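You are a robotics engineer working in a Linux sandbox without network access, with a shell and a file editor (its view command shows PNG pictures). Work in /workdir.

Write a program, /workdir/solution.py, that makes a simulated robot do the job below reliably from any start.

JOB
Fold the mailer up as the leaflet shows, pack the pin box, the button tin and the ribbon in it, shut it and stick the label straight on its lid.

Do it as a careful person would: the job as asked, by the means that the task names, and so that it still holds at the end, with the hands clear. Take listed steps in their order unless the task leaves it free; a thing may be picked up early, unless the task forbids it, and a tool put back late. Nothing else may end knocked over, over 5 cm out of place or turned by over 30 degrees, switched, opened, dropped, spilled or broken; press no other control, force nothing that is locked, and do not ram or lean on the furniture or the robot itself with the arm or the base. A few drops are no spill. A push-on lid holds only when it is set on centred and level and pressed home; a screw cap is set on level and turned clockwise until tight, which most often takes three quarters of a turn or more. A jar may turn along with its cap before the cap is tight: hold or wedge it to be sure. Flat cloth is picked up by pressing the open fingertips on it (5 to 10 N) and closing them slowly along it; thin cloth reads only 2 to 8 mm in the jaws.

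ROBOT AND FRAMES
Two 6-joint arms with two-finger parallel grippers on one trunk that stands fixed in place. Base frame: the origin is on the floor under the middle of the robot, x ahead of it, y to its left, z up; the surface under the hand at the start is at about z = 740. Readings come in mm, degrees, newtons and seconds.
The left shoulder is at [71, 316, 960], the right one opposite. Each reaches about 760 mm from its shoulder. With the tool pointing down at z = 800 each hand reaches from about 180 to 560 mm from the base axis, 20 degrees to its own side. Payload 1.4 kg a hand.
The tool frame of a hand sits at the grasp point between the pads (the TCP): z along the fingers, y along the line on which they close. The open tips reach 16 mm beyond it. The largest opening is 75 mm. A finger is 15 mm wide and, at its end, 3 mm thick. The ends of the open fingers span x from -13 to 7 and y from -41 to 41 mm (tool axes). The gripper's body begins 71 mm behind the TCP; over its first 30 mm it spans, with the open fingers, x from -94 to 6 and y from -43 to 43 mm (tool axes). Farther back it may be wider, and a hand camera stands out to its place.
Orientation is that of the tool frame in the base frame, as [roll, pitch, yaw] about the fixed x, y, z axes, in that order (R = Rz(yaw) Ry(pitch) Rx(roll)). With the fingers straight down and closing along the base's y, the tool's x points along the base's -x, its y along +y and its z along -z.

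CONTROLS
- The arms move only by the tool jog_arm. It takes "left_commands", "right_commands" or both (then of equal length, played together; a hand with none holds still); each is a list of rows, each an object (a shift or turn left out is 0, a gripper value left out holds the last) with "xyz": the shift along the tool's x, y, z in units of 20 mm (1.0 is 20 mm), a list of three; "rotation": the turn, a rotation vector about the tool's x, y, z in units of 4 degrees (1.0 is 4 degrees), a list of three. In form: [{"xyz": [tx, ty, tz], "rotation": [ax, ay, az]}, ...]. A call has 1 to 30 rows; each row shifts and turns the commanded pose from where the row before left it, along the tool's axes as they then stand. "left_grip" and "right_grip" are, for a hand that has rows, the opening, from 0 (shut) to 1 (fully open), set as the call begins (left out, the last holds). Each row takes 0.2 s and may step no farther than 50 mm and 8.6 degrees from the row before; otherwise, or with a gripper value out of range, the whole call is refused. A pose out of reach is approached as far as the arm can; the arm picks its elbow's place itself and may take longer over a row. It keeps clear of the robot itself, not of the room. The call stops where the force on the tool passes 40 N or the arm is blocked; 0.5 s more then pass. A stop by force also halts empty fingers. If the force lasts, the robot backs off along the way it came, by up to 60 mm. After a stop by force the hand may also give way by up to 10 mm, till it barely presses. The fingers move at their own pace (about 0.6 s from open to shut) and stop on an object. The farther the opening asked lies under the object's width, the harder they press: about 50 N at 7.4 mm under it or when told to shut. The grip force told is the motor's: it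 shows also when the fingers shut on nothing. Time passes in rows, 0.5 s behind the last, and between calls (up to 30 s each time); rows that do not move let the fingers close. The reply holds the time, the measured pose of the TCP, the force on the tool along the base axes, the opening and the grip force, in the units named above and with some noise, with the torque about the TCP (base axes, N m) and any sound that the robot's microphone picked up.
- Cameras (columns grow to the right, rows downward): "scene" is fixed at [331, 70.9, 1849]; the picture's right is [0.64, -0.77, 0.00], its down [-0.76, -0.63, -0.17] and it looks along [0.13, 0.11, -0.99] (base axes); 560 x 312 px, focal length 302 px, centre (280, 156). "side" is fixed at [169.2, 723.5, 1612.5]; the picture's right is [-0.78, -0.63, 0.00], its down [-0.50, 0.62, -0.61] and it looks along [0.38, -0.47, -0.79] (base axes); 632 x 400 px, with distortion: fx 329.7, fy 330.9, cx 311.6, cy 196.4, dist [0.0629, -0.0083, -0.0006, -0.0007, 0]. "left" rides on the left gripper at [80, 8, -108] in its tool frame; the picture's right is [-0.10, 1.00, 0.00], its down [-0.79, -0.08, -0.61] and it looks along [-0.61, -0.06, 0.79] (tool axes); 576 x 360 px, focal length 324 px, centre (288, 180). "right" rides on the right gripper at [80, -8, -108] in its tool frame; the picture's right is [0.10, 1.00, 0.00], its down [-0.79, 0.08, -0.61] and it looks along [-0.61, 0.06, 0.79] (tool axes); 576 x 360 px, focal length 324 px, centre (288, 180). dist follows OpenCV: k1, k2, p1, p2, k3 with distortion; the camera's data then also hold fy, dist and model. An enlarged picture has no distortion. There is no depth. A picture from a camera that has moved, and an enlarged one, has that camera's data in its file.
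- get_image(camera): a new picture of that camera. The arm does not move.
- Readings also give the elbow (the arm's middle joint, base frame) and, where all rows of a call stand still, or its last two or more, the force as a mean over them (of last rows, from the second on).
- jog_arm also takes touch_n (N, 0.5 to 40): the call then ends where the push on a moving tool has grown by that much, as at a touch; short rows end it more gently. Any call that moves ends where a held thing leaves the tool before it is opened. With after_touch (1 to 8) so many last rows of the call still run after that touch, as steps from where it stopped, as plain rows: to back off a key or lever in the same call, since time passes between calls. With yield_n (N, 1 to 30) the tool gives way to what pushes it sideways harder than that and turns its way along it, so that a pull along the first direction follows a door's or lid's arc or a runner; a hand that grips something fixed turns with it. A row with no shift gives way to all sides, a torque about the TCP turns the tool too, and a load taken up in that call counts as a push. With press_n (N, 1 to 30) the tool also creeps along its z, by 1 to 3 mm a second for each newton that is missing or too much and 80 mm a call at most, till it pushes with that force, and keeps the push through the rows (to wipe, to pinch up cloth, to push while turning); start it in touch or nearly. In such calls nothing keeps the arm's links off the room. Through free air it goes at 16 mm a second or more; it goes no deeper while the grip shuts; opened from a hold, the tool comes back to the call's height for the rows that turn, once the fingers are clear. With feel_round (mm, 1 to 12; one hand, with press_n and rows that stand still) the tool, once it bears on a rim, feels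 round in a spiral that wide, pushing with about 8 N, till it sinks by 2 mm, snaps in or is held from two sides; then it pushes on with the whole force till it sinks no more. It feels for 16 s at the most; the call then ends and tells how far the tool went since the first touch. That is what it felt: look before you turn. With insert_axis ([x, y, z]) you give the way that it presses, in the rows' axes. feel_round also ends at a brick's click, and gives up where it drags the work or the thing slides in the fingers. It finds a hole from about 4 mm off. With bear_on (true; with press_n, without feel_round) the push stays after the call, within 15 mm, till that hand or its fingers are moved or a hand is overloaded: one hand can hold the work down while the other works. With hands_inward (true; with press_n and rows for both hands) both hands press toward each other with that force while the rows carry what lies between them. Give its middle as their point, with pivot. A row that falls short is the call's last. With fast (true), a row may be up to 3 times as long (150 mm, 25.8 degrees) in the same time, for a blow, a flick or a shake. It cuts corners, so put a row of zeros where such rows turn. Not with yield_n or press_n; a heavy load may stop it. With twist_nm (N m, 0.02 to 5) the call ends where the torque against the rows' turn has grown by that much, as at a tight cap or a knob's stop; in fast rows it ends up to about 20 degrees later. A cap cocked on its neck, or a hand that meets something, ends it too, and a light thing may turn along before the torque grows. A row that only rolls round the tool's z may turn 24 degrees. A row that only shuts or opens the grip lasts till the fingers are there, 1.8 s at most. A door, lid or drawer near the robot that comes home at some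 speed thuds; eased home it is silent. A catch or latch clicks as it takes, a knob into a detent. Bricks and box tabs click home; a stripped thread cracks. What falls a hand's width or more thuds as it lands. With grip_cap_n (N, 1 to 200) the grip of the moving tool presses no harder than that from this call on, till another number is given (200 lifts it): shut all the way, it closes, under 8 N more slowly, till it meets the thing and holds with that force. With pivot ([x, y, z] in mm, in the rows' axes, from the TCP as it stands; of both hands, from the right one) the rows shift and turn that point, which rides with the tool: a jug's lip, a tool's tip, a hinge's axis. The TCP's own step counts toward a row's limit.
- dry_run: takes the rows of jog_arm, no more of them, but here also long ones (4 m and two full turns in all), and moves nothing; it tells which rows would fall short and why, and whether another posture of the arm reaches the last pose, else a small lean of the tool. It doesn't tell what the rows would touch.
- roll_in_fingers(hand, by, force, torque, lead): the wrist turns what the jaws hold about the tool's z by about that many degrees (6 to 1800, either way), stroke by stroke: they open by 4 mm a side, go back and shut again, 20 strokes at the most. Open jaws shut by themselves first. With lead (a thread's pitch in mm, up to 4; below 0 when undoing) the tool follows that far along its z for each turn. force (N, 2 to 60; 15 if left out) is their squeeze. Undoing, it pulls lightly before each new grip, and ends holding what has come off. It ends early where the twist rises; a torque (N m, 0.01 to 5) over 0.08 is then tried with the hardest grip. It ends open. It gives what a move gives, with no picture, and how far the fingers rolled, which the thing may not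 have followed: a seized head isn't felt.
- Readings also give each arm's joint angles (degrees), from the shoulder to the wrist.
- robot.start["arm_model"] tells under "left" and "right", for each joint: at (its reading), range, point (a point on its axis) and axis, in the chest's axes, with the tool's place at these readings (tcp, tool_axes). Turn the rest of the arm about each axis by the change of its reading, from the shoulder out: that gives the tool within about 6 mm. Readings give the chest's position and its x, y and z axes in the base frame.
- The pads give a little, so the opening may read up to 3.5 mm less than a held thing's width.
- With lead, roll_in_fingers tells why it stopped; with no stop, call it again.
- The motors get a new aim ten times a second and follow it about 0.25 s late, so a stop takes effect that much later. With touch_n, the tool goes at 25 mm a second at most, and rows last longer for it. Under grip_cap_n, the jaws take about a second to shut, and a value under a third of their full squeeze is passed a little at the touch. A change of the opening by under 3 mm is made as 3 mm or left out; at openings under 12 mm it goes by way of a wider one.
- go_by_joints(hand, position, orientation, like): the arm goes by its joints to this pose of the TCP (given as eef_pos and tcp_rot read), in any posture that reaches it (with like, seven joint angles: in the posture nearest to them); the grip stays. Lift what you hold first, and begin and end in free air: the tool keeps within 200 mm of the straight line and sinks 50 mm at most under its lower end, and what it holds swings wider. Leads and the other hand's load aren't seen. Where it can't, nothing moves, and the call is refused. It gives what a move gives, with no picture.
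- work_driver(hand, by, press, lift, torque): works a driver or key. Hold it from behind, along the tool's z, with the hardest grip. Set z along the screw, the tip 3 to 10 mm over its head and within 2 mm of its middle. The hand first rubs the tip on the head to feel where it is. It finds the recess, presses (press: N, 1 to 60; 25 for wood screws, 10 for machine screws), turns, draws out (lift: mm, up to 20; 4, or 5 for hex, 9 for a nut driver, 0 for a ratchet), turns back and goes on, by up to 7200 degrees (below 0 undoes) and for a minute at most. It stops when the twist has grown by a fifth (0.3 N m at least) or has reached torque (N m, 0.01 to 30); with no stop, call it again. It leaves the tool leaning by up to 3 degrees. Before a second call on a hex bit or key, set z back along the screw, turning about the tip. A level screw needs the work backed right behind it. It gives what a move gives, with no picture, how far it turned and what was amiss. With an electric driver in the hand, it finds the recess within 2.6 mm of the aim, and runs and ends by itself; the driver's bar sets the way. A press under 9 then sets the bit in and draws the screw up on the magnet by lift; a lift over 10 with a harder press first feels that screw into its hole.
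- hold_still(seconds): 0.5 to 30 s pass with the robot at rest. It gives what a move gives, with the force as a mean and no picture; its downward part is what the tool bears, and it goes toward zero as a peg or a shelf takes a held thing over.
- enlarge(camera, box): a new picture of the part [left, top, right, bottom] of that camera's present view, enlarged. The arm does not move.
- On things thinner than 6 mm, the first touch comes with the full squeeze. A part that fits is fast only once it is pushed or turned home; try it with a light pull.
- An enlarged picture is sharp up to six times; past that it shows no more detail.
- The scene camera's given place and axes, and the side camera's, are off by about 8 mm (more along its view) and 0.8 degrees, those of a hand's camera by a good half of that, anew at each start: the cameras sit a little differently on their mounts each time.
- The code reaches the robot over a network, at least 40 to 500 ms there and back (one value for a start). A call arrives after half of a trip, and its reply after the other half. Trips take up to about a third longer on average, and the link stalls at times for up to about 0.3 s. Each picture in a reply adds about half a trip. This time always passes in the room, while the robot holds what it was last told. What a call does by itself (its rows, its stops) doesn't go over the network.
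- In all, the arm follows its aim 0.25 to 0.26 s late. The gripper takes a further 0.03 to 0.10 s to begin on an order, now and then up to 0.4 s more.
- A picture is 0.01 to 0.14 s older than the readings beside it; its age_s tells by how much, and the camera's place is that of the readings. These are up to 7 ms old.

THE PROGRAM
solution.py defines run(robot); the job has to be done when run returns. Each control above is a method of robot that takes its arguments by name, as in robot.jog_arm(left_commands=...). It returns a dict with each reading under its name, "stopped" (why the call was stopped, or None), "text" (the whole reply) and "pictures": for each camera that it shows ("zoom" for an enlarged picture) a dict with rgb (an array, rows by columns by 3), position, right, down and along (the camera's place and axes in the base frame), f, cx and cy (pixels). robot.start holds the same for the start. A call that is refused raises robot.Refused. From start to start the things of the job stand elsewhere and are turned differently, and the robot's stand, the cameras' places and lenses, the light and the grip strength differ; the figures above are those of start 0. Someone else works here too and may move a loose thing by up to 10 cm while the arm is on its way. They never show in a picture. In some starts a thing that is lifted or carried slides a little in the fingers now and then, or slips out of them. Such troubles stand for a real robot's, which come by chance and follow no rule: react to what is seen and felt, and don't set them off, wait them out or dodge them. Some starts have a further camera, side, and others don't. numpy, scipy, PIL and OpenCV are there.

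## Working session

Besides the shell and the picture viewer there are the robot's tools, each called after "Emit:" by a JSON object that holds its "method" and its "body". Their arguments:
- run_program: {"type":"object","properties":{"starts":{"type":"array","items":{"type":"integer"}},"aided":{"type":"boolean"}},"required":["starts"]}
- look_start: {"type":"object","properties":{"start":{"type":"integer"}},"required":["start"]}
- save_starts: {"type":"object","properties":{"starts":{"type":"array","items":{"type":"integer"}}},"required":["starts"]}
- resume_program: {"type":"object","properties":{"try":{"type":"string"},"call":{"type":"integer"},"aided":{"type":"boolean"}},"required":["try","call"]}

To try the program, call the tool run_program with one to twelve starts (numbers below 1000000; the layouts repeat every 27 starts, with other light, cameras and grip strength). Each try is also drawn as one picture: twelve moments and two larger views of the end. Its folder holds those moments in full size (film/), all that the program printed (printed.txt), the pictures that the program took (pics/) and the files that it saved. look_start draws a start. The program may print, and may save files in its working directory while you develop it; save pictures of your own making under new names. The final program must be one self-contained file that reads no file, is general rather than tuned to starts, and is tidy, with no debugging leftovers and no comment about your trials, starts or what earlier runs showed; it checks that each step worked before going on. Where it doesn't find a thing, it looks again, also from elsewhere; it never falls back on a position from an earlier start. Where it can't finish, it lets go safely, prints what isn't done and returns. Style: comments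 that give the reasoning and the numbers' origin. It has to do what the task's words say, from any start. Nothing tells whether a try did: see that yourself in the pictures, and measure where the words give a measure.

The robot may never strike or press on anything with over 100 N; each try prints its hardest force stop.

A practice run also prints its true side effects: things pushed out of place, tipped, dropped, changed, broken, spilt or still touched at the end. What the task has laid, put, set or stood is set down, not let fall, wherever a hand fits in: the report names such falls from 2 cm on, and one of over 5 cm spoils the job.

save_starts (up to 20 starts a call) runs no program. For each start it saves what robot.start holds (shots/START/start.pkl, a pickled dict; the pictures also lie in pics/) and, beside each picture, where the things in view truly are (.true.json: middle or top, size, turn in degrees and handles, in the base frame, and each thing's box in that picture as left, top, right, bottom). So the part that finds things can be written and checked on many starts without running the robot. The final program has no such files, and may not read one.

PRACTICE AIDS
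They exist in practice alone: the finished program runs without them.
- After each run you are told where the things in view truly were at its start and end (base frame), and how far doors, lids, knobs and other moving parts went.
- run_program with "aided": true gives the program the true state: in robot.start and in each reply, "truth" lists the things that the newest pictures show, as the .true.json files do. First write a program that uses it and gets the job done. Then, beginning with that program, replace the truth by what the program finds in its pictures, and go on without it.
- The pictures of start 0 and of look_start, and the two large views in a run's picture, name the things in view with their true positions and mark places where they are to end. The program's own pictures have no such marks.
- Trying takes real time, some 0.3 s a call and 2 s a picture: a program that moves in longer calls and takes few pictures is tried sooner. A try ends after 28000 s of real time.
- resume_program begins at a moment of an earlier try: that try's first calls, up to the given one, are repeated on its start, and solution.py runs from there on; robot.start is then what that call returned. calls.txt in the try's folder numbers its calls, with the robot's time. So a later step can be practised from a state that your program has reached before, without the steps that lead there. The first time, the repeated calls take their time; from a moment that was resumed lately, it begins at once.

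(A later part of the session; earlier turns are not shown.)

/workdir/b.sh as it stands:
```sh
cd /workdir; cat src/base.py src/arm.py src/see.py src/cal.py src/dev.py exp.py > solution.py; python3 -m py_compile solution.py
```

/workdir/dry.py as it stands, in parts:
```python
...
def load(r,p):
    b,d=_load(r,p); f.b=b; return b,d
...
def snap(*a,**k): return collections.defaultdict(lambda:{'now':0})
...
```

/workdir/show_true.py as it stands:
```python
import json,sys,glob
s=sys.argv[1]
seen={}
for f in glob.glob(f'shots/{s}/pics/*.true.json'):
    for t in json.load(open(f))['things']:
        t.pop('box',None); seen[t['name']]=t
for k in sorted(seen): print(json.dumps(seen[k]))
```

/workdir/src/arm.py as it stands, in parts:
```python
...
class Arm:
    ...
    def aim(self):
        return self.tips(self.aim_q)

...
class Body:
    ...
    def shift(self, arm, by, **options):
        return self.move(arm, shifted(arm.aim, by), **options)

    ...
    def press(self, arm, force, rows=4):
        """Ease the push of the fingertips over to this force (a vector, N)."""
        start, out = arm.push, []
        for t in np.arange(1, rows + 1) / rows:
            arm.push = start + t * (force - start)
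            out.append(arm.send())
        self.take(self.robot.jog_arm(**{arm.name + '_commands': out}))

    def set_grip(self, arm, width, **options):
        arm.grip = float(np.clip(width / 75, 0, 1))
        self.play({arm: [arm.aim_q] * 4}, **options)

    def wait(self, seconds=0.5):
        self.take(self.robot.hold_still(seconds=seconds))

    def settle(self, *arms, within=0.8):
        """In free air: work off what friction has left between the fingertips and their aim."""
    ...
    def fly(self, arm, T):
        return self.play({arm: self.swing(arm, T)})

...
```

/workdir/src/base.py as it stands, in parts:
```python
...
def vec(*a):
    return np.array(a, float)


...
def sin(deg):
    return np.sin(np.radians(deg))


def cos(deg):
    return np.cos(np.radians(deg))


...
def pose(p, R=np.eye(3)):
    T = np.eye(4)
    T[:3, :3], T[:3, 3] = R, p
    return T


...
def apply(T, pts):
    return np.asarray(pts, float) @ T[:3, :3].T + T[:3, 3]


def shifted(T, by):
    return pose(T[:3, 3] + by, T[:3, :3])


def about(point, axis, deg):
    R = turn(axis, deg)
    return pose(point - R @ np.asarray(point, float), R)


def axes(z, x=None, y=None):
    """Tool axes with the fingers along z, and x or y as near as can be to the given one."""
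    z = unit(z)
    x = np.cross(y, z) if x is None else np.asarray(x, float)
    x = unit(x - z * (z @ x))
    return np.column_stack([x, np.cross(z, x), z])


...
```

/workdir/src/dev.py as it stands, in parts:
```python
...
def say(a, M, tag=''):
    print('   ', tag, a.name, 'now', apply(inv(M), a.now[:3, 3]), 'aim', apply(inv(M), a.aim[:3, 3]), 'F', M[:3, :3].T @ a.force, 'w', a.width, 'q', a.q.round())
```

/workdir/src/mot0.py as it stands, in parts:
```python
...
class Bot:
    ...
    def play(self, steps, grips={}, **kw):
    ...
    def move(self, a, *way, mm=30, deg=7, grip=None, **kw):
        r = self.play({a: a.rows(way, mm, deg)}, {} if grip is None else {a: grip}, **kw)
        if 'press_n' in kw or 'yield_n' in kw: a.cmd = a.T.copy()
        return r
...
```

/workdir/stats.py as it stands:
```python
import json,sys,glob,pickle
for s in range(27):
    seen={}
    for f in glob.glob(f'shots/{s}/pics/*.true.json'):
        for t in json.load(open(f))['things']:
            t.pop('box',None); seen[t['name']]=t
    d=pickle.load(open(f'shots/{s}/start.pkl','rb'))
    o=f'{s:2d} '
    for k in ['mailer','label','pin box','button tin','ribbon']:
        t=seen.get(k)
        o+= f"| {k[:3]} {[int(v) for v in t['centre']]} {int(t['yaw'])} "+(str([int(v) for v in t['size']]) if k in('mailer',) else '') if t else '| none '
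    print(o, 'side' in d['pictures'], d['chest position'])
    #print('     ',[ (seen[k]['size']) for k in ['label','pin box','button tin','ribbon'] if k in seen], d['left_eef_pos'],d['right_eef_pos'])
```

```bash
cd /workdir && cat src/base.py src/arm.py
```

```text
import numpy as np
import cv2
from scipy import ndimage
from scipy.optimize import least_squares
from scipy.spatial.transform import Rotation as Rot

X, Y, Z = np.eye(3)


class Trouble(Exception):
    """A step that could not be done; the text says which."""


# ---------------------------------------------------------------------------------------------- geometry

def vec(*a):
    return np.array(a, float)


def unit(a):
    a = np.asarray(a, float)
    return a / np.linalg.norm(a)


def sin(deg):
    return np.sin(np.radians(deg))


def cos(deg):
    return np.cos(np.radians(deg))


def heading(v):
    return np.degrees(np.arctan2(v[1], v[0]))


def wrap(deg, period=360):
    return (deg + period / 2) % period - period / 2


def turn(axis, deg):
    return cv2.Rodrigues(unit(axis) * np.radians(deg))[0]


def rotvec(R):
    return Rot.from_matrix(R).as_rotvec()


def pose(p, R=np.eye(3)):
    T = np.eye(4)
    T[:3, :3], T[:3, 3] = R, p
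    return T


def nudge(x):
    """A small pose change from six numbers: mm and a rotation vector in degrees."""
    return pose(x[:3], cv2.Rodrigues(np.radians(x[3:6]))[0])


def inv(T):
    return pose(-T[:3, :3].T @ T[:3, 3], T[:3, :3].T)


def apply(T, pts):
    return np.asarray(pts, float) @ T[:3, :3].T + T[:3, 3]


def shifted(T, by):
    return pose(T[:3, 3] + by, T[:3, :3])


def about(point, axis, deg):
    R = turn(axis, deg)
    return pose(point - R @ np.asarray(point, float), R)


def axes(z, x=None, y=None):
    """Tool axes with the fingers along z, and x or y as near as can be to the given one."""
    z = unit(z)
    x = np.cross(y, z) if x is None else np.asarray(x, float)
    x = unit(x - z * (z @ x))
    return np.column_stack([x, np.cross(z, x), z])


def between(A, B, t):
    R = A[:3, :3] @ cv2.Rodrigues(t * rotvec(A[:3, :3].T @ B[:3, :3]))[0]
    return pose(A[:3, 3] + t * (B[:3, 3] - A[:3, 3]), R)


def gap(A, B):
    return np.linalg.norm(A[:3, 3] - B[:3, 3]), np.degrees(np.linalg.norm(rotvec(A[:3, :3].T @ B[:3, :3])))


def cross(a, b):
    """np.cross for rows of three, without its overhead."""
    return a[..., [1, 2, 0]] * b[..., [2, 0, 1]] - a[..., [2, 0, 1]] * b[..., [1, 2, 0]]


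class Chain:
    """The arm's six joints, from robot.start["arm_model"] (its third entry is a dummy)."""
    REAL = [0, 1, 3, 4, 5, 6]
    # Rough masses (kg) of upper arm, forearm, the two wrist links and the gripper of an arm this size.
    MASS = np.triu(np.tile([1.2, 1.0, 0.45, 0.35, 0.6], (6, 1)), -1)

    def __init__(self, model, chest):
        self.q0 = np.array(model['at'])[self.REAL]
        self.axis = np.array([unit(a) for a in np.array(model['axis'])[self.REAL]])
        self.point = np.array(model['point'])[self.REAL] + chest
        self.lo, self.hi = np.array(model['range'])[self.REAL].T
        self.tool = pose(np.array(model['tcp']) + chest, Rot.from_matrix(np.array(model['tool_axes']).T).as_matrix())
        self.K = np.array([[[0, -a[2], a[1]], [a[2], 0, -a[0]], [-a[1], a[0], 0]] for a in self.axis])
        self.KK = self.K @ self.K

    def joints(self, q):
        """Tool pose, and each joint's axis and point, at these angles."""
        a = np.radians(q - self.q0)[:, None, None]
        Rs = np.eye(3) + np.sin(a) * self.K + (1 - np.cos(a)) * self.KK
        R, t, ax, pt = np.eye(3), np.zeros(3), [], []
        for Ri, w, p in zip(Rs, self.axis, self.point):
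            ax.append(R @ w)
            pt.append(R @ p + t)
            R = R @ Ri
            t = pt[-1] - R @ p
        return pose(t, R) @ self.tool, np.array(ax), np.array(pt)

    def fk(self, q):
        return self.joints(q)[0]

    def weight(self, q):
        """Torque of the arm's own weight on each joint (N m)."""
        T, ax, pt = self.joints(q)
        middles = np.vstack([(pt[1:4] + pt[2:5]) / 2, pt[5], apply(T, [-44, 0, -90])])
        lever = self.MASS @ middles - self.MASS.sum(1)[:, None] * pt
        return 9.81e-3 * (cross(lever, -Z) * ax).sum(1)

    def ik(self, T, q, lever=200):
        """Joint angles for T near q, and what is left of the error (mm; a turn counts at this lever)."""
        q, last = np.array(q, float), np.inf
        for i in range(40):
            F, ax, pt = self.joints(q)
            e = np.r_[T[:3, 3] - F[:3, 3], lever * cv2.Rodrigues(T[:3, :3] @ F[:3, :3].T)[0].ravel()]
            left = np.linalg.norm(e)
            if left < 0.05 or (i > 8 and left > 0.995 * last):
                break
            last = left
            J = np.vstack([cross(ax, F[:3, 3] - pt).T, lever * ax.T])
            damp = lever ** 2 / 400 * np.eye(6)
            dq = np.degrees(np.linalg.solve(J.T @ J + damp, J.T @ e))
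            pinned = ((q <= self.lo) & (dq < 0)) | ((q >= self.hi) & (dq > 0))
            if pinned.any():
                J[:, pinned] = 0
                dq = np.degrees(np.linalg.solve(J.T @ J + damp, J.T @ e))
            q = np.clip(q + dq * min(1, 25 / (np.abs(dq).max() + 1e-9)), self.lo, self.hi)
        return q, left


# ---------------------------------------------------------------------------------------------- the arms

TIP = 16.0                                      # the fingertips lie this far beyond the TCP
FLEX = vec(0, 0.05, 0.05, 0.75, 0.55, 0)        # degrees that each joint gives, unseen by its motor, per N m
STICK = vec(0.28, 0.65, 0.45, 0.38, 0.40, 0.45)  # degrees by which friction lets each joint trail its aim
STIFF = vec(60, 60, 75, 17, 9.5, 9)             # N m per radian between a joint and its aim


class Arm:
    """One arm. Poses are those of the point between the fingertips, where it truly is (see calibrate)."""

    def __init__(self, name, start):
        self.name = name
        self.side = 1 if name == 'right' else -1
        self.chain = Chain(start['arm_model'][name], np.array(start['chest position']))
        self.offset = np.zeros(6)               # error of each motor's zero, degrees
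        self.read(start)
        self.mount = inv(self.reading) @ Picture(start['pictures'][name]).T
        self.grip = 1.0
        self.resync()

    def read(self, reply):
        n = self.name
        self.reading = pose(reply[n + '_eef_pos'], Rot.from_euler('xyz', reply[n + '_tcp_rot'], degrees=True).as_matrix())
        self.q = self.chain.ik(self.reading, np.array(reply[n + '_joint angles'])[Chain.REAL])[0]
        self.force = np.array(reply.get(n + '_mean force', reply[n + '_force']))
        self.width = reply[n + '_width']

    def resync(self):
        """The robot takes its present pose as its aim at the start and after a stop."""
        self.sent, self.aim_q, self.lead = self.reading.copy(), self.q.copy(), np.zeros(6)
        self.push = np.zeros(3)                 # force that the fingertips are to put on what they touch, N

    def bend(self, q):
        return self.offset + FLEX * self.chain.weight(q)

    def tool(self, q):
        return self.chain.fk(q + self.bend(q))

    def tips(self, q):
        return self.tool(q) @ pose(TIP * Z)

    @property
    def now(self):
        return self.tips(self.q)

    @property
    def aim(self):
        return self.tips(self.aim_q)

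    def follow(self, T, q, lever=200):
        """Motor angles near q that put the fingertips at T, and the error left."""
        true, left = self.chain.ik(T @ pose(-TIP * Z), q + self.bend(q), lever)
        return true - self.bend(true - self.offset), left

    def solve(self, T):
        """As follow, but from any posture; joints at their very ends count as error."""
        best = None
        for seed in [self.aim_q] + [vec(self.aim_q[0], 30, 85, 35, 90, roll) for roll in (0, 85, -85)]:
            q, left = self.follow(T, seed)
            left += max(0, 1.5 - self.room(q))
            if best is None or left < best[1]:
                best = q, left
            if left < 0.5:
                break
        return best

    def room(self, q):
        return np.min(np.r_[q - self.chain.lo, self.chain.hi - q])

    def path(self, way, mm, deg):
        """Motor angles, row by row, along straight lines through the poses of way."""
        out, A, q = [], self.aim, self.aim_q
        for B in way:
            d, a = gap(A, B)
            n = max(1, int(np.ceil(max(d / mm, a / deg) - 1e-6)))
            for i in range(n):
                q, left = self.follow(between(A, B, (i + 1) / n), q)
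                if left > 6:
                    raise Trouble(f'the {self.name} arm cannot reach {B[:3, 3].round()}')
                out.append(q)
            A = B
        return out

    def row(self, q):
        """The jog row toward q. Each joint is aimed ahead by its friction, in the way that it last moved."""
        self.lead = np.clip(self.lead + 6 * (q - self.aim_q), -STICK, STICK)
        self.aim_q = q
        return self.send()

    def send(self):
        T, ax, pt = self.chain.joints(self.aim_q)
        strain = np.degrees(cross(ax, apply(T, TIP * Z) - pt) @ self.push / 1000 / STIFF)
        T = self.chain.fk(np.clip(self.aim_q + self.lead + strain, self.chain.lo, self.chain.hi))
        d, a = gap(self.sent, T)
        T = between(self.sent, T, min(1, 49.5 / max(d, 1), 8.5 / max(a, 1)))
        D, self.sent = inv(self.sent) @ T, T
        return {'xyz': (D[:3, 3] / 20).tolist(), 'rotation': (np.degrees(rotvec(D[:3, :3])) / 4).tolist()}


class Body:
    """Both arms and the cameras."""

    def __init__(self, robot):
        self.robot = robot
        self.left, self.right = Arm('left', robot.start), Arm('right', robot.start)
        self.arms = (self.left, self.right)
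        self.heard = ''

    def other(self, arm):
        return self.left if arm is self.right else self.right

    def take(self, reply):
        for arm in self.arms:
            arm.read(reply)
        self.heard += ''.join(line for line in reply['text'].splitlines() if 'sound' in line.lower())
        return reply

    def play(self, paths, **options):
        """Run the paths {arm: motor angles} together; False if the robot stopped on the way."""
        n = max(map(len, paths.values()))
        for first in range(0, n, 30):
            args = dict(options)
            for arm, path in paths.items():
                args[arm.name + '_commands'] = [arm.row(path[min(i, len(path) - 1)]) for i in range(first, min(n, first + 30))]
                args[arm.name + '_grip'] = arm.grip
            if self.take(self.robot.jog_arm(**args))['stopped']:
                print('stopped by force or blocked')
                for arm in paths:
                    arm.resync()
                return False
        return True

    def move(self, arm, *way, mm=25, deg=6, **options):
        return self.play({arm: arm.path(way, mm, deg)}, **options)

    def shift(self, arm, by, **options):
        return self.move(arm, shifted(arm.aim, by), **options)

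    def rise(self, arm, height):
        """Straight up to this height over the table; where a joint ends, the wrist leans instead."""
        T, path = arm.aim, [arm.aim_q]
        for z in np.arange(T[2, 3] + 25, TABLE + height + 25, 25):
            path.append(arm.follow(shifted(T, (min(z, TABLE + height) - T[2, 3]) * Z), path[-1], lever=40)[0])
        return len(path) == 1 or self.play({arm: path[1:]})

    def press(self, arm, force, rows=4):
        """Ease the push of the fingertips over to this force (a vector, N)."""
        start, out = arm.push, []
        for t in np.arange(1, rows + 1) / rows:
            arm.push = start + t * (force - start)
            out.append(arm.send())
        self.take(self.robot.jog_arm(**{arm.name + '_commands': out}))

    def set_grip(self, arm, width, **options):
        arm.grip = float(np.clip(width / 75, 0, 1))
        self.play({arm: [arm.aim_q] * 4}, **options)

    def wait(self, seconds=0.5):
        self.take(self.robot.hold_still(seconds=seconds))

    def settle(self, *arms, within=0.8):
        """In free air: work off what friction has left between the fingertips and their aim."""
        for _ in range(5):
            off = [arm for arm in arms if gap(arm.now, arm.aim)[0] > within]
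            if not off:
                return
            for arm in off:
                miss = arm.aim_q - arm.q
                back = (miss * arm.lead < 0) & (np.abs(miss) > 0.07)
                arm.lead = np.clip(np.where(back, 0.8 * STICK * np.sign(miss), arm.lead + miss), -2.5, 2.5)
            self.take(self.robot.jog_arm(**{arm.name + '_commands': [arm.send(), {}] for arm in off}))

    def swing(self, arm, T):
        """Rows to T through free air: the fingertips go straight, and the wrist turns the way its joints allow."""
        q1, left = arm.solve(T)
        if left > 6:
            raise Trouble(f'the {arm.name} arm cannot reach {T[:3, 3].round()}')
        q0, p0, p1 = arm.aim_q, arm.aim[:3, 3], T[:3, 3]
        n = int(max(np.linalg.norm(p1 - p0) / 32, np.abs(q1 - q0).max() / 5.5, gap(arm.aim, T)[1] / 6)) + 1
        out = []
        for t in np.arange(1, n + 1) / n:
            q = q0 + t * (q1 - q0)
            straight, left = arm.follow(pose(p0 + t * (p1 - p0), arm.tips(q)[:3, :3]), q)
            out.append(straight if left < 30 else q)
        return out + [q1]

    def fly(self, arm, T):
        return self.play({arm: self.swing(arm, T)})

    def look(self, camera, box=None):
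        """A new picture; that of a hand camera carries the calibrated place of its camera."""
        arm = {'left': self.left, 'right': self.right}.get(camera)
        if box is None:
            pic = Picture(self.robot.get_image(camera=camera)['pictures'][camera])
        else:
            pic = Picture(self.robot.enlarge(camera=camera, box=[int(round(b)) for b in box])['pictures']['zoom'])
        if arm:
            pic.q = arm.q.copy()
            pic.T = arm.tool(arm.q) @ arm.mount
        return pic
```

```bash
cd /workdir && cat src/see.py src/cal.py src/dev.py exp.py dry.py
```

```text
# ---------------------------------------------------------------------------------------------- pictures

TABLE = 740.0
CARD = 3.0


class Picture:
    def __init__(self, data):
        self.rgb, self.f, self.centre = data['rgb'], data['f'], vec(data['cx'], data['cy'])
        R = Rot.from_matrix(np.column_stack([data['right'], data['down'], data['along']])).as_matrix()
        self.T = pose(data['position'], R)
        self.size = vec(*self.rgb.shape[1::-1])

    def pixels(self, pts):
        p = apply(inv(self.T), pts)
        return self.centre + self.f * p[..., :2] / np.maximum(p[..., 2:], 1)

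    def rays(self, px):
        px = np.asarray(px, float)
        return np.concatenate([(px - self.centre) / self.f, np.ones(px.shape[:-1] + (1,))], -1)

    def on_level(self, px, z):
        d = self.rays(px) @ self.T[:3, :3].T
        return self.T[:3, 3] + d * (z - self.T[2, 3]) / np.minimum(d[..., 2:], -0.02)

    def tealness(self):
        """Over 0.2 on the card, under -0.1 on the wood, in light and in shadow."""
        im = cv2.GaussianBlur(self.rgb.astype(np.float32), (0, 0), 0.7)
        return ((im[..., 1] + im[..., 2]) / 2 - im[..., 0]) / (im.mean(2) + 15), im

    def card_edges(self):
        """Points (to a fraction of a pixel) where card borders on wood: there the red is half way up."""
        t, im = self.tealness()
        k = np.ones((5, 5), np.uint8)
        near = (cv2.dilate(np.uint8(t > 0.2), k) & cv2.dilate(np.uint8((t < -0.05) & (im.mean(2) > 70)), k)) > 0
        hi, lo = cv2.dilate(im[..., 0], k), cv2.erode(im[..., 0], k)
        s, out = im[..., 0] - (hi + lo) / 2, []
        for dy, dx in ((0, 1), (1, 0)):
            cut = np.s_[:s.shape[0] - dy, :s.shape[1] - dx]
            a, b = s[cut], s[dy:, dx:]
            y, x = np.nonzero((a * b < 0) & near[cut] & (np.abs(a - b) > 0.12 * (hi - lo)[cut]))
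            w = a[y, x] / (a[y, x] - b[y, x])
            out.append(np.c_[x + dx * w + 0.5, y + dy * w + 0.5])
        return np.vstack(out)


# ---------------------------------------------------------------------------------------------- the blank
# The mailer's frame: origin on the table under the middle of the floor panel, x (u) to the right along the long
# side, y (v) toward the lid, z up. The cut was measured from pictures of the flat blank, in mm.

def quarter(cu, cv, r, a0, a1):
    return [(cu + r * cos(a), cv + r * sin(a)) for a in np.linspace(a0, a1, 7)]


def mirrored(half):
    return half + [(-u, v) for u, v in half[::-1]]


EAR = [(90.5, 52.3), (131, 52.9), (134.6, 56.6), (134.6, 92.2), (110, 106.6), (90.5, 107.9)]
WING = [(82.6, 112.8), (97.7, 116.6), (109.3, 124), (122.6, 137.3), (133.8, 152.8), (133.8, 179.7), (82.6, 197.4)]
FLAP = [(77.3, 205)] + quarter(55.3, 237, 22, 0, 90)
FRONT = quarter(0, -110, 10, 90, 0) + [(90.5, -110)]
SIDE = [(90.5, 49.6), (155, 50.4), (155, 46.3), (220.2, 43.2)]
OUTLINE = mirrored(FRONT + [(u, -v) for u, v in EAR[::-1] + SIDE] + SIDE[::-1] + EAR + [(90.5, 110.5), (82.6, 110.5)]
                   + WING + [(82.6, 205)] + FLAP)
SLOT = [(84.3, -11), (89.3, -11), (89.3, 11), (84.3, 11)]


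class Blank:
    """Signed distance from the flat blank's outline, and fits of pictures to it."""
    FINE, CORNER = 3, vec(320, 200)

    def __init__(self):
        mask = np.zeros((560 * self.FINE, 640 * self.FINE), np.uint8)
        for shape, value in ((OUTLINE, 1), (SLOT, 0), ([(-u, v) for u, v in SLOT], 0)):
            cv2.fillPoly(mask, [np.int32((np.array(shape) + self.CORNER) * self.FINE * 16 + 0.5)], value, shift=4)
        inside, outside = (cv2.distanceTransform(m, cv2.DIST_L2, cv2.DIST_MASK_PRECISE) for m in (mask, 1 - mask))
        self.field = cv2.GaussianBlur(outside - inside + 0.5, (0, 0), 1) / self.FINE

    def distance(self, pts):
        return ndimage.map_coordinates(self.field, ((pts[:, :2] + self.CORNER) * self.FINE).T[::-1], output=float, order=1, mode='nearest')

    def misfit(self, camera, rays):
        """How far edge rays pass the outline (of the card's top or bottom face), in mm as seen from 250 mm."""
        d, o = rays @ camera[:3, :3].T, camera[:3, 3]
        reach = [(z - o[2]) / np.minimum(d[:, 2:], -0.05) for z in (CARD, 0)]
        return np.minimum(*[self.distance(o + d * t) for t in reach]) * 250 / reach[0][:, 0]

    def find(self, pic):
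        """The blank's pose from a picture that shows most of it, and the share of edge points that agree."""
        n, parts, stats, _ = cv2.connectedComponentsWithStats(np.uint8(pic.tealness()[0] > 0.2))
        edges = pic.card_edges()
        if n < 2 or len(edges) < 50:
            return None, 0
        card = np.uint8(parts == 1 + np.argmax(stats[1:, 4]))
        edges = edges[cv2.dilate(card, np.ones((7, 7), np.uint8))[tuple(np.int32(edges).T[::-1])] > 0]
        pts = pic.on_level(edges, TABLE + CARD)[::max(1, len(edges) // 400)]
        middle = pic.on_level(np.argwhere(card)[::5, ::-1] + 0.5, TABLE + CARD).mean(0)
        best = None
        for yaw in range(0, 360, 20):
            x = np.r_[(middle - turn(Z, yaw) @ vec(0, 55, 0))[:2], yaw]      # the area's middle is at v = 55
            for scale in (15, 3):
                fit = least_squares(lambda x: self.distance(apply(inv(on_table(*x)), pts)), x, loss='cauchy', f_scale=scale, max_nfev=20)
                x = fit.x
            if best is None or fit.cost < best.cost:
                best = fit
        return on_table(*best.x), np.mean(np.abs(best.fun) < 4)

    def place_camera(self, camera, rays):
        """The camera pose (in the mailer's frame) near the given one that fits best, and the share that agrees."""
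        x = np.zeros(6)
        for scale in (12, 4, 1.5, 0.5):
            x = least_squares(lambda x: np.r_[self.misfit(camera @ nudge(x), rays), x * vec(1, 1, 1, 3, 3, 3) * scale / 40],
                              x, loss='cauchy', f_scale=scale, x_scale=[4, 4, 4, 1, 1, 1], max_nfev=25).x
        return camera @ nudge(x), np.abs(self.misfit(camera @ nudge(x), rays)) < 1


def on_table(x, y, yaw):
    return pose(vec(x, y, TABLE), turn(Z, yaw))


# ---------------------------------------------------------------------------------------------- calibration

TIP_CORNERS = np.array([[5.3, -39, 15.5], [5.3, 39, 15.5]])     # of the open fingers, toward the camera; tool axes


def fingertips(pics, mount):
    """Where the two open fingertips show. They alone stay dark in all pictures of a hand."""
    green = np.percentile([p.rgb[..., 1] for p in pics], 80, axis=0).astype(np.float32)
    c = apply(inv(mount), TIP_CORNERS)
    out = []
    for x, y in np.int32(pics[0].centre + pics[0].f * c[:, :2] / c[:, 2:]):
        cut = cv2.resize(green[y - 40:y + 50, x - 45:x + 45], None, fx=4, fy=4, interpolation=cv2.INTER_CUBIC)
        level = (np.percentile(cut, 2) + np.median(cut[:80])) / 2
        n, parts, stats, _ = cv2.connectedComponentsWithStats(np.uint8(cut < level))
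        if n < 2:
            return None
        rows, cols = np.nonzero(parts == 1 + np.argmax(stats[1:, 4]))
        top = rows < rows.min() + 8
        out.append([x - 45 + (cols[top].mean() + 0.5) / 4, y - 40 + (rows[top].mean() + 0.5) / 4])
    return np.array(out)


def adjust(blank, views, M):
    """Fit the blank's pose and each arm's motor zeros and camera mount to views {arm: pictures of the flat blank}."""
    seen, tips = {}, {}
    for arm, pics in views.items():
        tips[arm], seen[arm] = fingertips(pics, arm.mount), []
        for pic in pics:
            rays = pic.rays(pic.card_edges())
            rays = rays[::max(1, len(rays) // 350)]
            if len(rays) < 100:
                continue
            camera, good = blank.place_camera(inv(M) @ pic.T, rays)
            if good.mean() > 0.6:
                # What the view tells about its camera's pose, as a weight; play in the joints limits it.
                J = np.array([blank.misfit(camera @ nudge(e), rays[good]) - blank.misfit(camera @ nudge(-e), rays[good])
                              for e in 0.1 * np.eye(6)]).T / 0.2 / 0.6
                spread = np.linalg.inv(J.T @ J + 1e-4 * np.eye(6)) + np.diag(vec(0.5, 0.5, 0.5, 0.12, 0.12, 0.12) ** 2)
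                seen[arm].append((pic.q + FLEX * arm.chain.weight(pic.q), inv(camera), np.linalg.cholesky(np.linalg.inv(spread)).T))
        if len(seen[arm]) < 4:
            return None
    # Expected sizes of the errors, from the robot's description: motor zeros in degrees, then the mount.
    usual = vec(1, 0.7, 0.7, 1, 2.5, 1.5, 5, 5, 8, 0.5, 0.5, 0.5)

    def unpack(x):
        return M @ pose([x[0], x[1], 0], turn(Z, x[2])), x[3:].reshape(-1, 12) * usual

    def residuals(x):
        blank_pose, errors = unpack(x)
        out = [x[3:]]
        for (arm, views_of_arm), e in zip(seen.items(), errors):
            mount = arm.mount @ nudge(e[6:])
            for q, camera, weight in views_of_arm:
                D = camera @ inv(blank_pose) @ arm.chain.fk(q + e[:6]) @ mount
                out.append(weight @ np.r_[D[:3, 3], np.degrees(cv2.Rodrigues(D[:3, :3])[0].ravel())])
            if tips[arm] is not None:
                c, pic = apply(inv(mount), TIP_CORNERS), views[arm][0]
                out.append((pic.centre + pic.f * c[:, :2] / c[:, 2:] - tips[arm]).ravel() / 0.4)
        return np.concatenate(out)

    fit = least_squares(residuals, np.zeros(3 + 12 * len(seen)))
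    fit = least_squares(residuals, fit.x, loss='soft_l1', f_scale=2.5)
    M, errors = unpack(fit.x)
    return M, errors, np.sqrt(np.mean(fit.fun ** 2))


def rest_pose(arm):
    """High and to its own side, where the arm hides little of the table."""
    return pose(vec(200, -arm.side * 470, 1000), axes(-Z, x=-X))


def rest(body, *arms):
    for arm in arms:
        body.rise(arm, 170)
    body.play({arm: body.swing(arm, rest_pose(arm)) for arm in arms})


HAND = np.array([[95, 0, -135], [-98, 65, -62], [-98, -65, -62], [6, 65, -62], [6, -65, -62], [0, 41, 0], [0, -41, 0]])


def view_poses(arm, M, count):
    """Poses over the blank that show much of its outline, with the joints as unlike as can be."""
    rng, found = np.random.default_rng(0), []
    for _ in range(4000):
        T = pose(apply(M, rng.uniform([-130, -110, 80], [130, 110, 170])),
                 turn(Z, rng.uniform(-180, 180)) @ turn(np.r_[rng.normal(size=2), 0], rng.uniform(0, 48)) @ axes(-Z, x=-X))
        eye, sight = apply(T, [80, 0, -124]), T[:3, :3] @ vec(-0.45, 0, 0.89)
        hit = apply(inv(M), eye + sight * (TABLE - eye[2]) / sight[2])
        if sight[2] > -0.6 or np.hypot(hit[0], hit[1] - 40) > 100 or eye[2] < TABLE + 210 or apply(T, HAND[:5])[:, 2].min() < 860:
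            continue
        q, left = arm.solve(T)
        if left < 0.5 and arm.room(q) > 6:
            found.append((q, T))
            if len(found) == 80:
                break
    if len(found) < count:
        raise Trouble(f'the {arm.name} hand cannot get a view of the blank')
    qs = np.array([q for q, _ in found]) / vec(15, 15, 25, 20, 20, 60)
    chosen = [0]
    while len(chosen) < count:
        chosen.append(np.argmax(np.linalg.norm(qs[:, None] - qs[chosen], axis=2).min(1)))
    return [found[i][1] for i in sorted(chosen, key=lambda i: qs[i, 5])]


def calibrate(body, blank):
    """The readings are degrees off, the scene camera by centimetres. The flat blank is a known target for both."""
    rest(body, *body.arms)
    M, share = blank.find(body.look('scene'))
    views = {}
    for arm in body.arms:
        views[arm] = []
        for T in view_poses(arm, M, 9):
            body.fly(arm, T)
            body.wait()
            views[arm].append(body.look(arm.name))
        rest(body, arm)
    M, errors, rms = adjust(blank, views, M)
    for arm, e in zip(views, errors):
        arm.offset, arm.mount = arm.offset + e[:6], arm.mount @ nudge(e[6:])
    print('calibrated', M[:2, 3].round(1), round(heading(M[:, 0]), 1), round(rms, 2), errors.round(1))
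    return M

import pickle, os, sys
np.set_printoptions(suppress=True, precision=1, linewidth=200)
class Counting:
    def __init__(self, robot): self.r, self.n, self.start, self.Refused = robot, 0, robot.start, robot.Refused
    def __getattr__(self, k):
        f = getattr(self.r, k)
        def g(**kw):
            self.n += 1
            self.last = f(**kw)
            if k in ('jog_arm', 'hold_still', 'go_by_joints'):
                for l in self.last['text'].splitlines():
                    if not (l.startswith(('time', 'chest')) or 'joints allow' in l or any(l.split(':')[0].endswith(e) for e in ('eef_pos', 'tcp_rot', 'force', 'moment', 'width', 'angles', 'elbow'))): print(f'   ({self.n})', l[:250])
            return self.last
        return g
def save(body, tag, **kw):
    r = body.robot; body.wait(); body.robot = None
    pickle.dump(dict(body=body.__dict__ and {k: v for k, v in body.__dict__.items() if k not in ('left', 'right', 'arms')}, left=body.left.__dict__ | {'chain': body.left.chain.__dict__}, right=body.right.__dict__ | {'chain': body.right.chain.__dict__}, n=r.n, start=r.start, **kw), open(f'{tag}.pkl', 'wb'))
    body.robot = r
    print('SAVED', tag, 'call', r.n)
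def load(robot, path):
    d = pickle.load(open(path, 'rb'))
    r = Counting(robot); r.n = d['n']; r.start = d['start']
    body = Body(r); body.__dict__.update(d['body']); body.robot = r
    for a in body.arms:
        ch = a.chain; ch.__dict__.update(d[a.name]['chain']); a.__dict__.update(d[a.name]); a.chain = ch
    return body, d
SHORT = {'front wall': 'F', 'back wall': 'B', 'lid': 'LID', 'tuck flap': 'T', 'right front ear': 'rfe', 'left front ear': 'lfe', 'right back ear': 'rbe', 'left back ear': 'lbe', 'right outer wall': 'RO', 'left outer wall': 'LO', 'right wall top': 'RT', 'left wall top': 'LT', 'right inner wall': 'RI', 'left inner wall': 'LI', 'right lid wing': 'rw', 'left lid wing': 'lw'}
def snap(body, M, tag='', at=(0, 30, 30), size=170, cams=('side',)):
    r = body.robot; seen = {}; ns = []
    for cam in cams:
        if cam in ('left', 'right'):
            rep = r.get_image(camera=cam)
        else:
            pic = Picture(r.start['pictures'][cam]); p = apply(M, at)
            c = pic.pixels(p); s = size * pic.f / np.linalg.norm(p - pic.T[:3, 3]); k = pic.size[0] / pic.size[1]
            rep = r.enlarge(camera=cam, box=[int(v) for v in np.clip([c[0] - s * k, c[1] - s, c[0] + s * k, c[1] + s], 0, np.tile(pic.size, 2))])
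        ns.append(r.n)
        for t in rep.get('truth', []): seen[t['name']] = t
    s = ' '.join(f"{v}={seen['mailer ' + k]['now']:.0f}" for k, v in SHORT.items() if 'mailer ' + k in seen and abs(seen['mailer ' + k]['now']) >= .5)
    if 'mailer' in seen:
        m = seen['mailer']; s += f" | M {m['centre']} {m['yaw']:.0f} tilt {m['tilt']}"
    print(f'[{ns[0]}] {tag}: {s}', body.heard); body.heard = ''
    return seen
def say(a, M, tag=''):
    print('   ', tag, a.name, 'now', apply(inv(M), a.now[:3, 3]), 'aim', apply(inv(M), a.aim[:3, 3]), 'F', M[:3, :3].T @ a.force, 'w', a.width, 'q', a.q.round())
def run(robot):
    body, d = load(robot, '/workdir/runs/008_start2/cal.pkl'); M = d['M']; L, R = body.arms
    P = lambda p, Rm: M @ pose(p, Rm)
    U = M[:3, 0]; V = M[:3, 1]
    body.set_grip(L, 0)
    Rl = axes(vec(.7, 0, -1), x=-Y)
    body.fly(L, P((-30, -20, 100), Rl)); body.move(L, P((-30, -20, 12), Rl)); body.settle(L); body.move(L, P((-30, -20, 3), Rl)); body.press(L, -15 * Z)
    body.set_grip(R, 75)
    def at(th, r, tilt=15, v=-20, half=37.5, dz=0):
        Rr = axes(vec(-sin(tilt), 0, -cos(tilt)), x=-Y)
        return P(vec(93.3 + r * cos(th) + 1.5 * sin(th), v, 1.5 + r * sin(th) - 1.5 * cos(th) + dz) + half * vec(-cos(tilt), 0, sin(tilt)), Rr)
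    sn = lambda t: snap(body, M, t, at=(150, 0, 30), size=100, cams=('side', 'right'))
    body.fly(R, at(0, 133, dz=60)); body.move(R, at(0, 133, dz=10)); body.settle(R)
    body.move(R, at(0, 133), mm=4); body.press(R, -1 * Z)
    body.move(R, at(0, 126), mm=3); body.press(R, -4 * U)
    for th, r, tl in ((5, 126, 20), (10, 125, 30), (15, 124, 40), (20, 123, 50)):
        R.push = 3.5 * (-U * cos(th) - Z * sin(th))
        body.move(R, at(th, r, tl), mm=2, deg=2); sn(f'arc {th}')
    R.push = 0 * V; body.move(R, at(20, 150, 50), mm=5)
    sn('released'); body.wait(5); sn('5s')
    body.set_grip(R, 0)
    body.move(R, at(0, 150, 62, half=3, dz=6)); body.settle(R); body.move(R, at(0, 110, 62, half=3, dz=5), mm=5)
    body.move(R, at(0, 55, 62, half=3, dz=5), mm=8); sn('under')
    last = 10
    for th in (45, 60, 90, 120, 145):
        tl = lambda t: np.interp(t, [0, 90, 150], [62, 30, 20])
        body.move(R, *[at(t, 52, tl(t), half=-3) for t in np.arange(last, th + 1, 5)], mm=5); say(R, M)
        sn(f'at {th}')
        last = max(10, th - 80)
        body.move(R, *[at(t, 52, tl(t), half=-3) for t in np.arange(th, last - 1, -5)], mm=15)
        sn('released'); body.wait(5); sn('5s')
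    body.wait(30); sn('35s')
import sys,io,contextlib,os
src=open('/workdir/solution.py').read(); exec(compile(src,'solution.py','exec'))
import pickle
os.makedirs('/tmp/dry',exist_ok=True); os.chdir('/tmp/dry')
class Fake:
    Refused=Exception
    def __init__(s): s.start=None; s.b=None; s.T={}
    def rep(s):
        r={'stopped':None,'text':'','time':0}
        for a in s.b.arms:
            T=a.chain.fk(a.aim_q);n=a.name
            r.update({n+'_eef_pos':T[:3,3],n+'_tcp_rot':Rot.from_matrix(T[:3,:3]).as_euler('xyz',degrees=True),n+'_joint angles':np.insert(a.aim_q,2,0),n+'_force':np.zeros(3),n+'_moment':np.zeros(3),n+'_width':a.grip*75})
        return r
    def jog_arm(s,**k): return s.rep()
    def hold_still(s,**k): return s.rep()
    def enlarge(s,**k): return {}
    def get_image(s,**k): return {}
f=Fake(); _load=load
def load(r,p):
    b,d=_load(r,p); f.b=b; return b,d
import collections
def snap(*a,**k): return collections.defaultdict(lambda:{'now':0})
if len(sys.argv)>1: run(f)
else:
    with contextlib.redirect_stdout(io.StringIO()): run(f)
print('dry ok')
```

View /workdir/start0/pics/000_side.png

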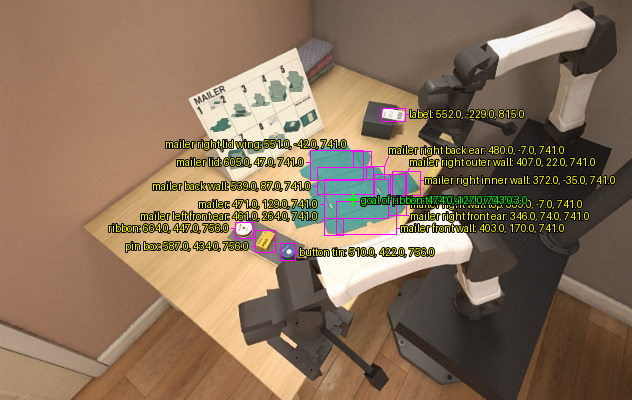

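```bash
cd /workdir && python3 stats.py | head -60; python3 show_true.py 2 | head -50; ls shots/2 shots/2/pics pics runs/013_start2
```

```text
 0 | mai [471, 129, 741] -121 [186, 98, 3]| lab [552, -229, 815] -67 | pin [587, 434, 756] -75 | but [510, 422, 756] -93 | rib [664, 447, 756] -61  True [0.0, 0.0, 960.0]
 1 | mai [318, -38, 741] -77 [186, 98, 3]| lab [453, -290, 815] -70 | pin [526, 271, 756] 11 | but [533, 193, 756] -7 | rib [519, 349, 756] 25  True [0.1, 0.0, 960.0]
 2 | mai [342, -5, 741] -86 [186, 98, 3]| lab [576, -270, 815] -113 | pin [394, 351, 756] 142 | but [448, 407, 756] 124 | rib [339, 294, 756] 156  True [-0.0, -0.1, 960.0]
 3 | mai [325, 150, 741] -77 [186, 98, 3]| lab [489, -176, 815] -44 | pin [336, 497, 756] 18 | but [352, 421, 756] 0 | rib [320, 574, 756] 32  True [-0.2, -0.1, 960.2]
 4 | mai [299, 51, 741] -123 [186, 98, 3]| lab [416, -267, 815] -106 | pin [469, 397, 756] -167 | but [459, 474, 756] 175 | rib [479, 320, 756] -153  True [-0.2, 0.0, 960.0]
 5 | mai [362, 95, 741] -105 [186, 98, 3]| lab [527, -161, 815] -96 | pin [592, 403, 756] 53 | but [649, 350, 756] 35 | rib [535, 456, 756] 67  True [0.1, -0.1, 960.2]
 6 | mai [434, -84, 741] -106 [186, 98, 3]| lab [505, -343, 815] -116 | pin [555, 250, 756] 10 | but [561, 172, 756] -8 | rib [549, 328, 756] 24  True [-0.2, -0.0, 960.0]
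 7 | mai [436, 233, 741] -160 [186, 98, 3]| lab [568, -115, 815] -82 | pin [369, 557, 756] 24 | but [392, 482, 756] 6 | rib [345, 631, 756] 38  True [0.0, 0.0, 960.2]
 8 | mai [356, 19, 741] -120 [186, 98, 3]| lab [413, -328, 815] -117 | pin [529, 301, 756] 80 | but [604, 280, 756] 62 | rib [454, 323, 756] 94  True [-0.0, 0.1, 960.0]
 9 | mai [290, 108, 741] -122 [186, 98, 3]| lab [457, -217, 815] -89 | pin [339, 439, 756] -70 | but [263, 421, 756] -88 | rib [415, 458, 756] -56  True [-0.0, -0.0, 960.0]
10 | mai [348, -54, 741] -107 [186, 98, 3]| lab [434, -371, 815] -114 | pin [601, 220, 756] -94 | but [524, 233, 756] -112 | rib [678, 207, 756] -80  True [0.0, 0.1, 959.9]
11 | mai [420, 94, 741] -68 [186, 98, 3]| lab [607, -64, 815] -55 | pin [541, 493, 756] -27 | but [499, 427, 756] -45 | rib [583, 558, 756] -13  True [-0.2, 0.1, 960.3]
12 | mai [306, -122, 741] -88 [186, 98, 3]| lab [393, -500, 815] -84 | pin [607, 114, 756] -78 | but [529, 106, 756] -96 | rib [684, 121, 756] -64  True [-0.1, -0.1, 960.1]
13 | mai [365, -22, 741] -98 [186, 98, 3]| lab [535, -346, 815] -75 | pin [522, 275, 756] -178 | but [528, 353, 756] 164 | rib [517, 197, 756] -164  True [0.1, 0.1, 960.1]
14 | mai [390, 88, 741] -99 [186, 98, 3]| lab [628, -244, 815] -65 | pin [473, 448, 756] -130 | but [419, 504, 756] -148 | rib [527, 391, 756] -116  True [-0.0, -0.1, 959.9]
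15 | mai [471, 67, 741] -111 [186, 98, 3]| lab [668, -270, 815] -75 | pin [381, 319, 756] 67 | but [449, 281, 756] 49 | rib [313, 357, 756] 81  True [-0.0, -0.2, 960.1]
16 | mai [300, 124, 741] -87 [186, 98, 3]| lab [448, -204, 815] -91 | pin [498, 427, 756] 108 | but [574, 443, 756] 90 | rib [422, 410, 756] 122  True [0.0, -0.1, 960.1]
17 | mai [478, -97, 741] -44 [186, 98, 3]| lab [577, -338, 815] -120 | pin [571, 300, 756] 54 | but [629, 248, 756] 36 | rib [513, 352, 756] 68  True [0.1, 0.0, 960.0]
18 | mai [432, -18, 741] -117 [186, 98, 3]| lab [479, -276, 815] -94 | pin [456, 371, 756] -31 | but [409, 308, 756] -49 | rib [503, 433, 756] -17  True [-0.0, 0.1, 960.0]
19 | mai [359, 32, 741] -83 [186, 98, 3]| lab [545, -230, 815] -114 | pin [530, 335, 756] -36 | but [478, 277, 756] -54 | rib [582, 393, 756] -22  True [-0.2, 0.0, 960.1]
20 | mai [258, 156, 741] -104 [186, 98, 3]| lab [415, -150, 815] -85 | pin [458, 446, 756] 62 | but [523, 403, 756] 44 | rib [394, 489, 756] 76  True [-0.1, 0.1, 959.8]
21 | mai [339, -6, 741] -98 [186, 98, 3]| lab [474, -345, 815] -128 | pin [589, 304, 756] 171 | but [609, 379, 756] 153 | rib [569, 229, 756] -175  True [-0.1, 0.0, 960.1]
22 | mai [450, -38, 741] -134 [186, 98, 3]| lab [464, -360, 815] -112 | pin [692, 272, 756] -124 | but [632, 323, 756] -142 | rib [751, 222, 756] -110  True [-0.0, 0.0, 960.2]
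23 | mai [416, 38, 741] -100 [186, 98, 3]| lab [557, -227, 815] -108 | pin [428, 415, 756] 110 | but [503, 434, 756] 92 | rib [352, 397, 756] 124  True [-0.1, -0.0, 959.9]
24 | mai [293, 13, 741] -67 [186, 98, 3]| lab [438, -186, 815] -95 | pin [344, 350, 756] -89 | but [267, 356, 756] -107 | rib [422, 344, 756] -75  True [-0.1, 0.0, 960.0]
25 | mai [311, -24, 741] -106 [186, 98, 3]| lab [328, -337, 815] -68 | pin [561, 228, 756] -4 | but [548, 151, 756] -22 | rib [575, 305, 756] 10  True [-0.0, 0.1, 959.9]
26 | mai [271, -105, 741] -96 [186, 98, 3]| lab [378, -409, 815] -104 | pin [510, 151, 756] 166 | but [537, 224, 756] 148 | rib [483, 78, 756] 180  True [-0.0, -0.0, 959.9]
{"name": "button tin", "centre": [448.0, 407.0, 756.0], "size": [45.0, 45.0, 16.0], "yaw": 124.0, "tilt": 0, "foot_top_z": [748.0, 764.0]}
{"name": "label", "centre": [576.0, -270.0, 815.0], "size": [55.0, 80.0, 0.0], "yaw": -113.0, "tilt": 0, "foot_top_z": [815.0, 816.0]}
{"name": "mailer", "centre": [342.0, -5.0, 741.0], "size": [186.0, 98.0, 3.0], "yaw": -86.0, "tilt": 0, "foot_top_z": [740.0, 743.0]}
{"name": "mailer back wall", "centre": [422.0, 1.0, 741.0], "moves": "turns", "axis": [0.07, -1.0, 0.0], "pivot": [391.0, -1.0, 741.0], "now": -0.0, "shut_open": [90.0, 0.0]}
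{"name": "mailer front wall", "centre": [263.0, -11.0, 741.0], "moves": "turns", "axis": [-0.07, 1.0, 0.0], "pivot": [293.0, -9.0, 741.0], "now": 0.0, "shut_open": [90.0, 0.0]}
{"name": "mailer inside", "top": [346.0, -5.0, 743.0], "size": [142.0, 71.0], "yaw": -86.0}
{"name": "mailer left front ear", "centre": [256.0, 100.0, 741.0], "handles": [[259.0, 116.0, 741.0]], "moves": "turns", "axis": [1.0, 0.07, 0.0], "pivot": [255.0, 79.0, 741.0], "now": -0.0, "shut_open": [90.0, 0.0]}
{"name": "mailer left outer wall", "centre": [333.0, 119.0, 741.0], "moves": "turns", "axis": [1.0, 0.07, 0.0], "pivot": [335.0, 88.0, 741.0], "now": -0.0, "shut_open": [90.0, 0.0]}
{"name": "mailer left wall top", "centre": [330.0, 153.0, 741.0], "moves": "turns", "axis": [1.0, 0.07, 0.0], "pivot": [331.0, 149.0, 741.0], "now": -0.0, "shut_open": [90.0, 0.0]}
{"name": "mailer right back ear", "centre": [428.0, -110.0, 741.0], "handles": [[426.0, -126.0, 741.0]], "moves": "turns", "axis": [-1.0, -0.07, 0.0], "pivot": [429.0, -88.0, 741.0], "now": 0.0, "shut_open": [90.0, 0.0]}
{"name": "mailer right front ear", "centre": [273.0, -122.0, 741.0], "handles": [[278.0, -137.0, 741.0]], "moves": "turns", "axis": [-1.0, -0.07, 0.0], "pivot": [269.0, -101.0, 741.0], "now": -0.0, "shut_open": [90.0, 0.0]}
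{"name": "mailer right inner wall", "centre": [356.0, -195.0, 741.0], "handles": [[358.0, -217.0, 741.0]], "moves": "turns", "axis": [-1.0, -0.07, 0.0], "pivot": [354.0, -166.0, 741.0], "now": -0.0, "shut_open": [90.0, 0.0]}
{"name": "mailer right outer wall", "centre": [351.0, -129.0, 741.0], "moves": "turns", "axis": [-1.0, -0.07, 0.0], "pivot": [349.0, -98.0, 741.0], "now": -0.0, "shut_open": [90.0, 0.0]}
{"name": "mailer right wall top", "centre": [354.0, -162.0, 741.0], "moves": "turns", "axis": [-1.0, -0.07, 0.0], "pivot": [354.0, -159.0, 741.0], "now": -0.0, "shut_open": [90.0, 0.0]}
{"name": "pin box", "centre": [394.0, 351.0, 756.0], "size": [56.0, 36.0, 16.0], "yaw": 142.0, "tilt": 0, "foot_top_z": [748.0, 764.0]}
{"name": "ribbon", "centre": [339.0, 294.0, 756.0], "size": [48.0, 48.0, 16.0], "yaw": 156.0, "tilt": 0, "foot_top_z": [748.0, 764.0]}
pics:

runs/013_start2:
calls.txt
film
film.png
pics
printed.txt
solution.py

shots/2:
pics
start.pkl

shots/2/pics:
000_left.json
000_left.png
000_left.true.json
000_right.json
000_right.png
000_right.true.json
000_scene.json
000_scene.png
000_scene.true.json
000_side.json
000_side.png
000_side.true.json
```

```bash
cd /workdir && cat > exp.py <<'EOF'
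def run(robot):
    body, d = load(robot, '/workdir/runs/008_start2/cal.pkl'); M = d['M']; L, R = body.arms
    P = lambda p, Rm: M @ pose(p, Rm)
    U = M[:3, 0]; V = M[:3, 1]
    sn = lambda t: snap(body, M, t, at=(170, 0, 30), size=80, cams=('side', 'right'))
    Rr = axes(vec(-sin(3), 0, -cos(3)), x=-Y)
    body.set_grip(R, 70)
    T = P((190.5, -24, 1.5), Rr)
    body.fly(R, shifted(T, 60 * Z)); body.move(R, shifted(T, 8 * Z)); body.settle(R)
    body.move(R, T, mm=4); body.press(R, -8 * Z); say(R, M); sn('down')
    R.grip = 55 / 75
    body.play({R: [R.aim_q] * 8}, grip_cap_n=4); say(R, M); sn('shut')
    T = P((220.2 - R.width / 2, -24, 1.5), Rr)
    H = apply(M, (220.2 - R.width - 2, 0, 3))
    for th in (10, 20, 30, 40, 50):
        body.move(R, about(H, -V, th) @ T, deg=2.5); say(R, M); sn(f'arc {th}')
    body.set_grip(R, 75); sn('open')
    body.press(R, 0 * Z); body.shift(R, -20 * R.aim[:3, 2]); sn('away')
    body.wait(5); sn('5s'); body.wait(30); sn('35s')
EOF
sh b.sh && python3 dry.py v
```

```text
     right now [190.5 -24.1   1.5] aim [190.5 -24.1   1.5] F [0. 0. 0.] w 70.0 q [ 16.  32. 119.  29.  84.  13.]
     right now [190.5 -24.1   1.5] aim [190.5 -24.1   1.5] F [0. 0. 0.] w 54.99999999999999 q [ 16.  32. 119.  29.  84.  13.]
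     right now [192.5 -24.1   6.6] aim [192.5 -24.1   6.6] F [0. 0. 0.] w 54.99999999999999 q [ 21.  34. 116.  34.  93.  18.]
     right now [191.5 -24.1  11.7] aim [191.5 -24.1  11.7] F [0. 0. 0.] w 54.99999999999999 q [ 26.  36. 111.  40. 103.  24.]
     right now [189.5 -24.   16.5] aim [189.5 -24.   16.5] F [0. 0. 0.] w 54.99999999999999 q [ 30.  41. 105.  48. 111.  30.]
     right now [186.8 -24.   20.8] aim [186.8 -24.   20.8] F [0. 0. 0.] w 54.99999999999999 q [ 34.  47.  97.  57. 118.  37.]
     right now [183.3 -24.   24.6] aim [183.3 -24.   24.6] F [0. 0. 0.] w 54.99999999999999 q [ 38.  55.  88.  69. 124.  46.]
dry ok
```

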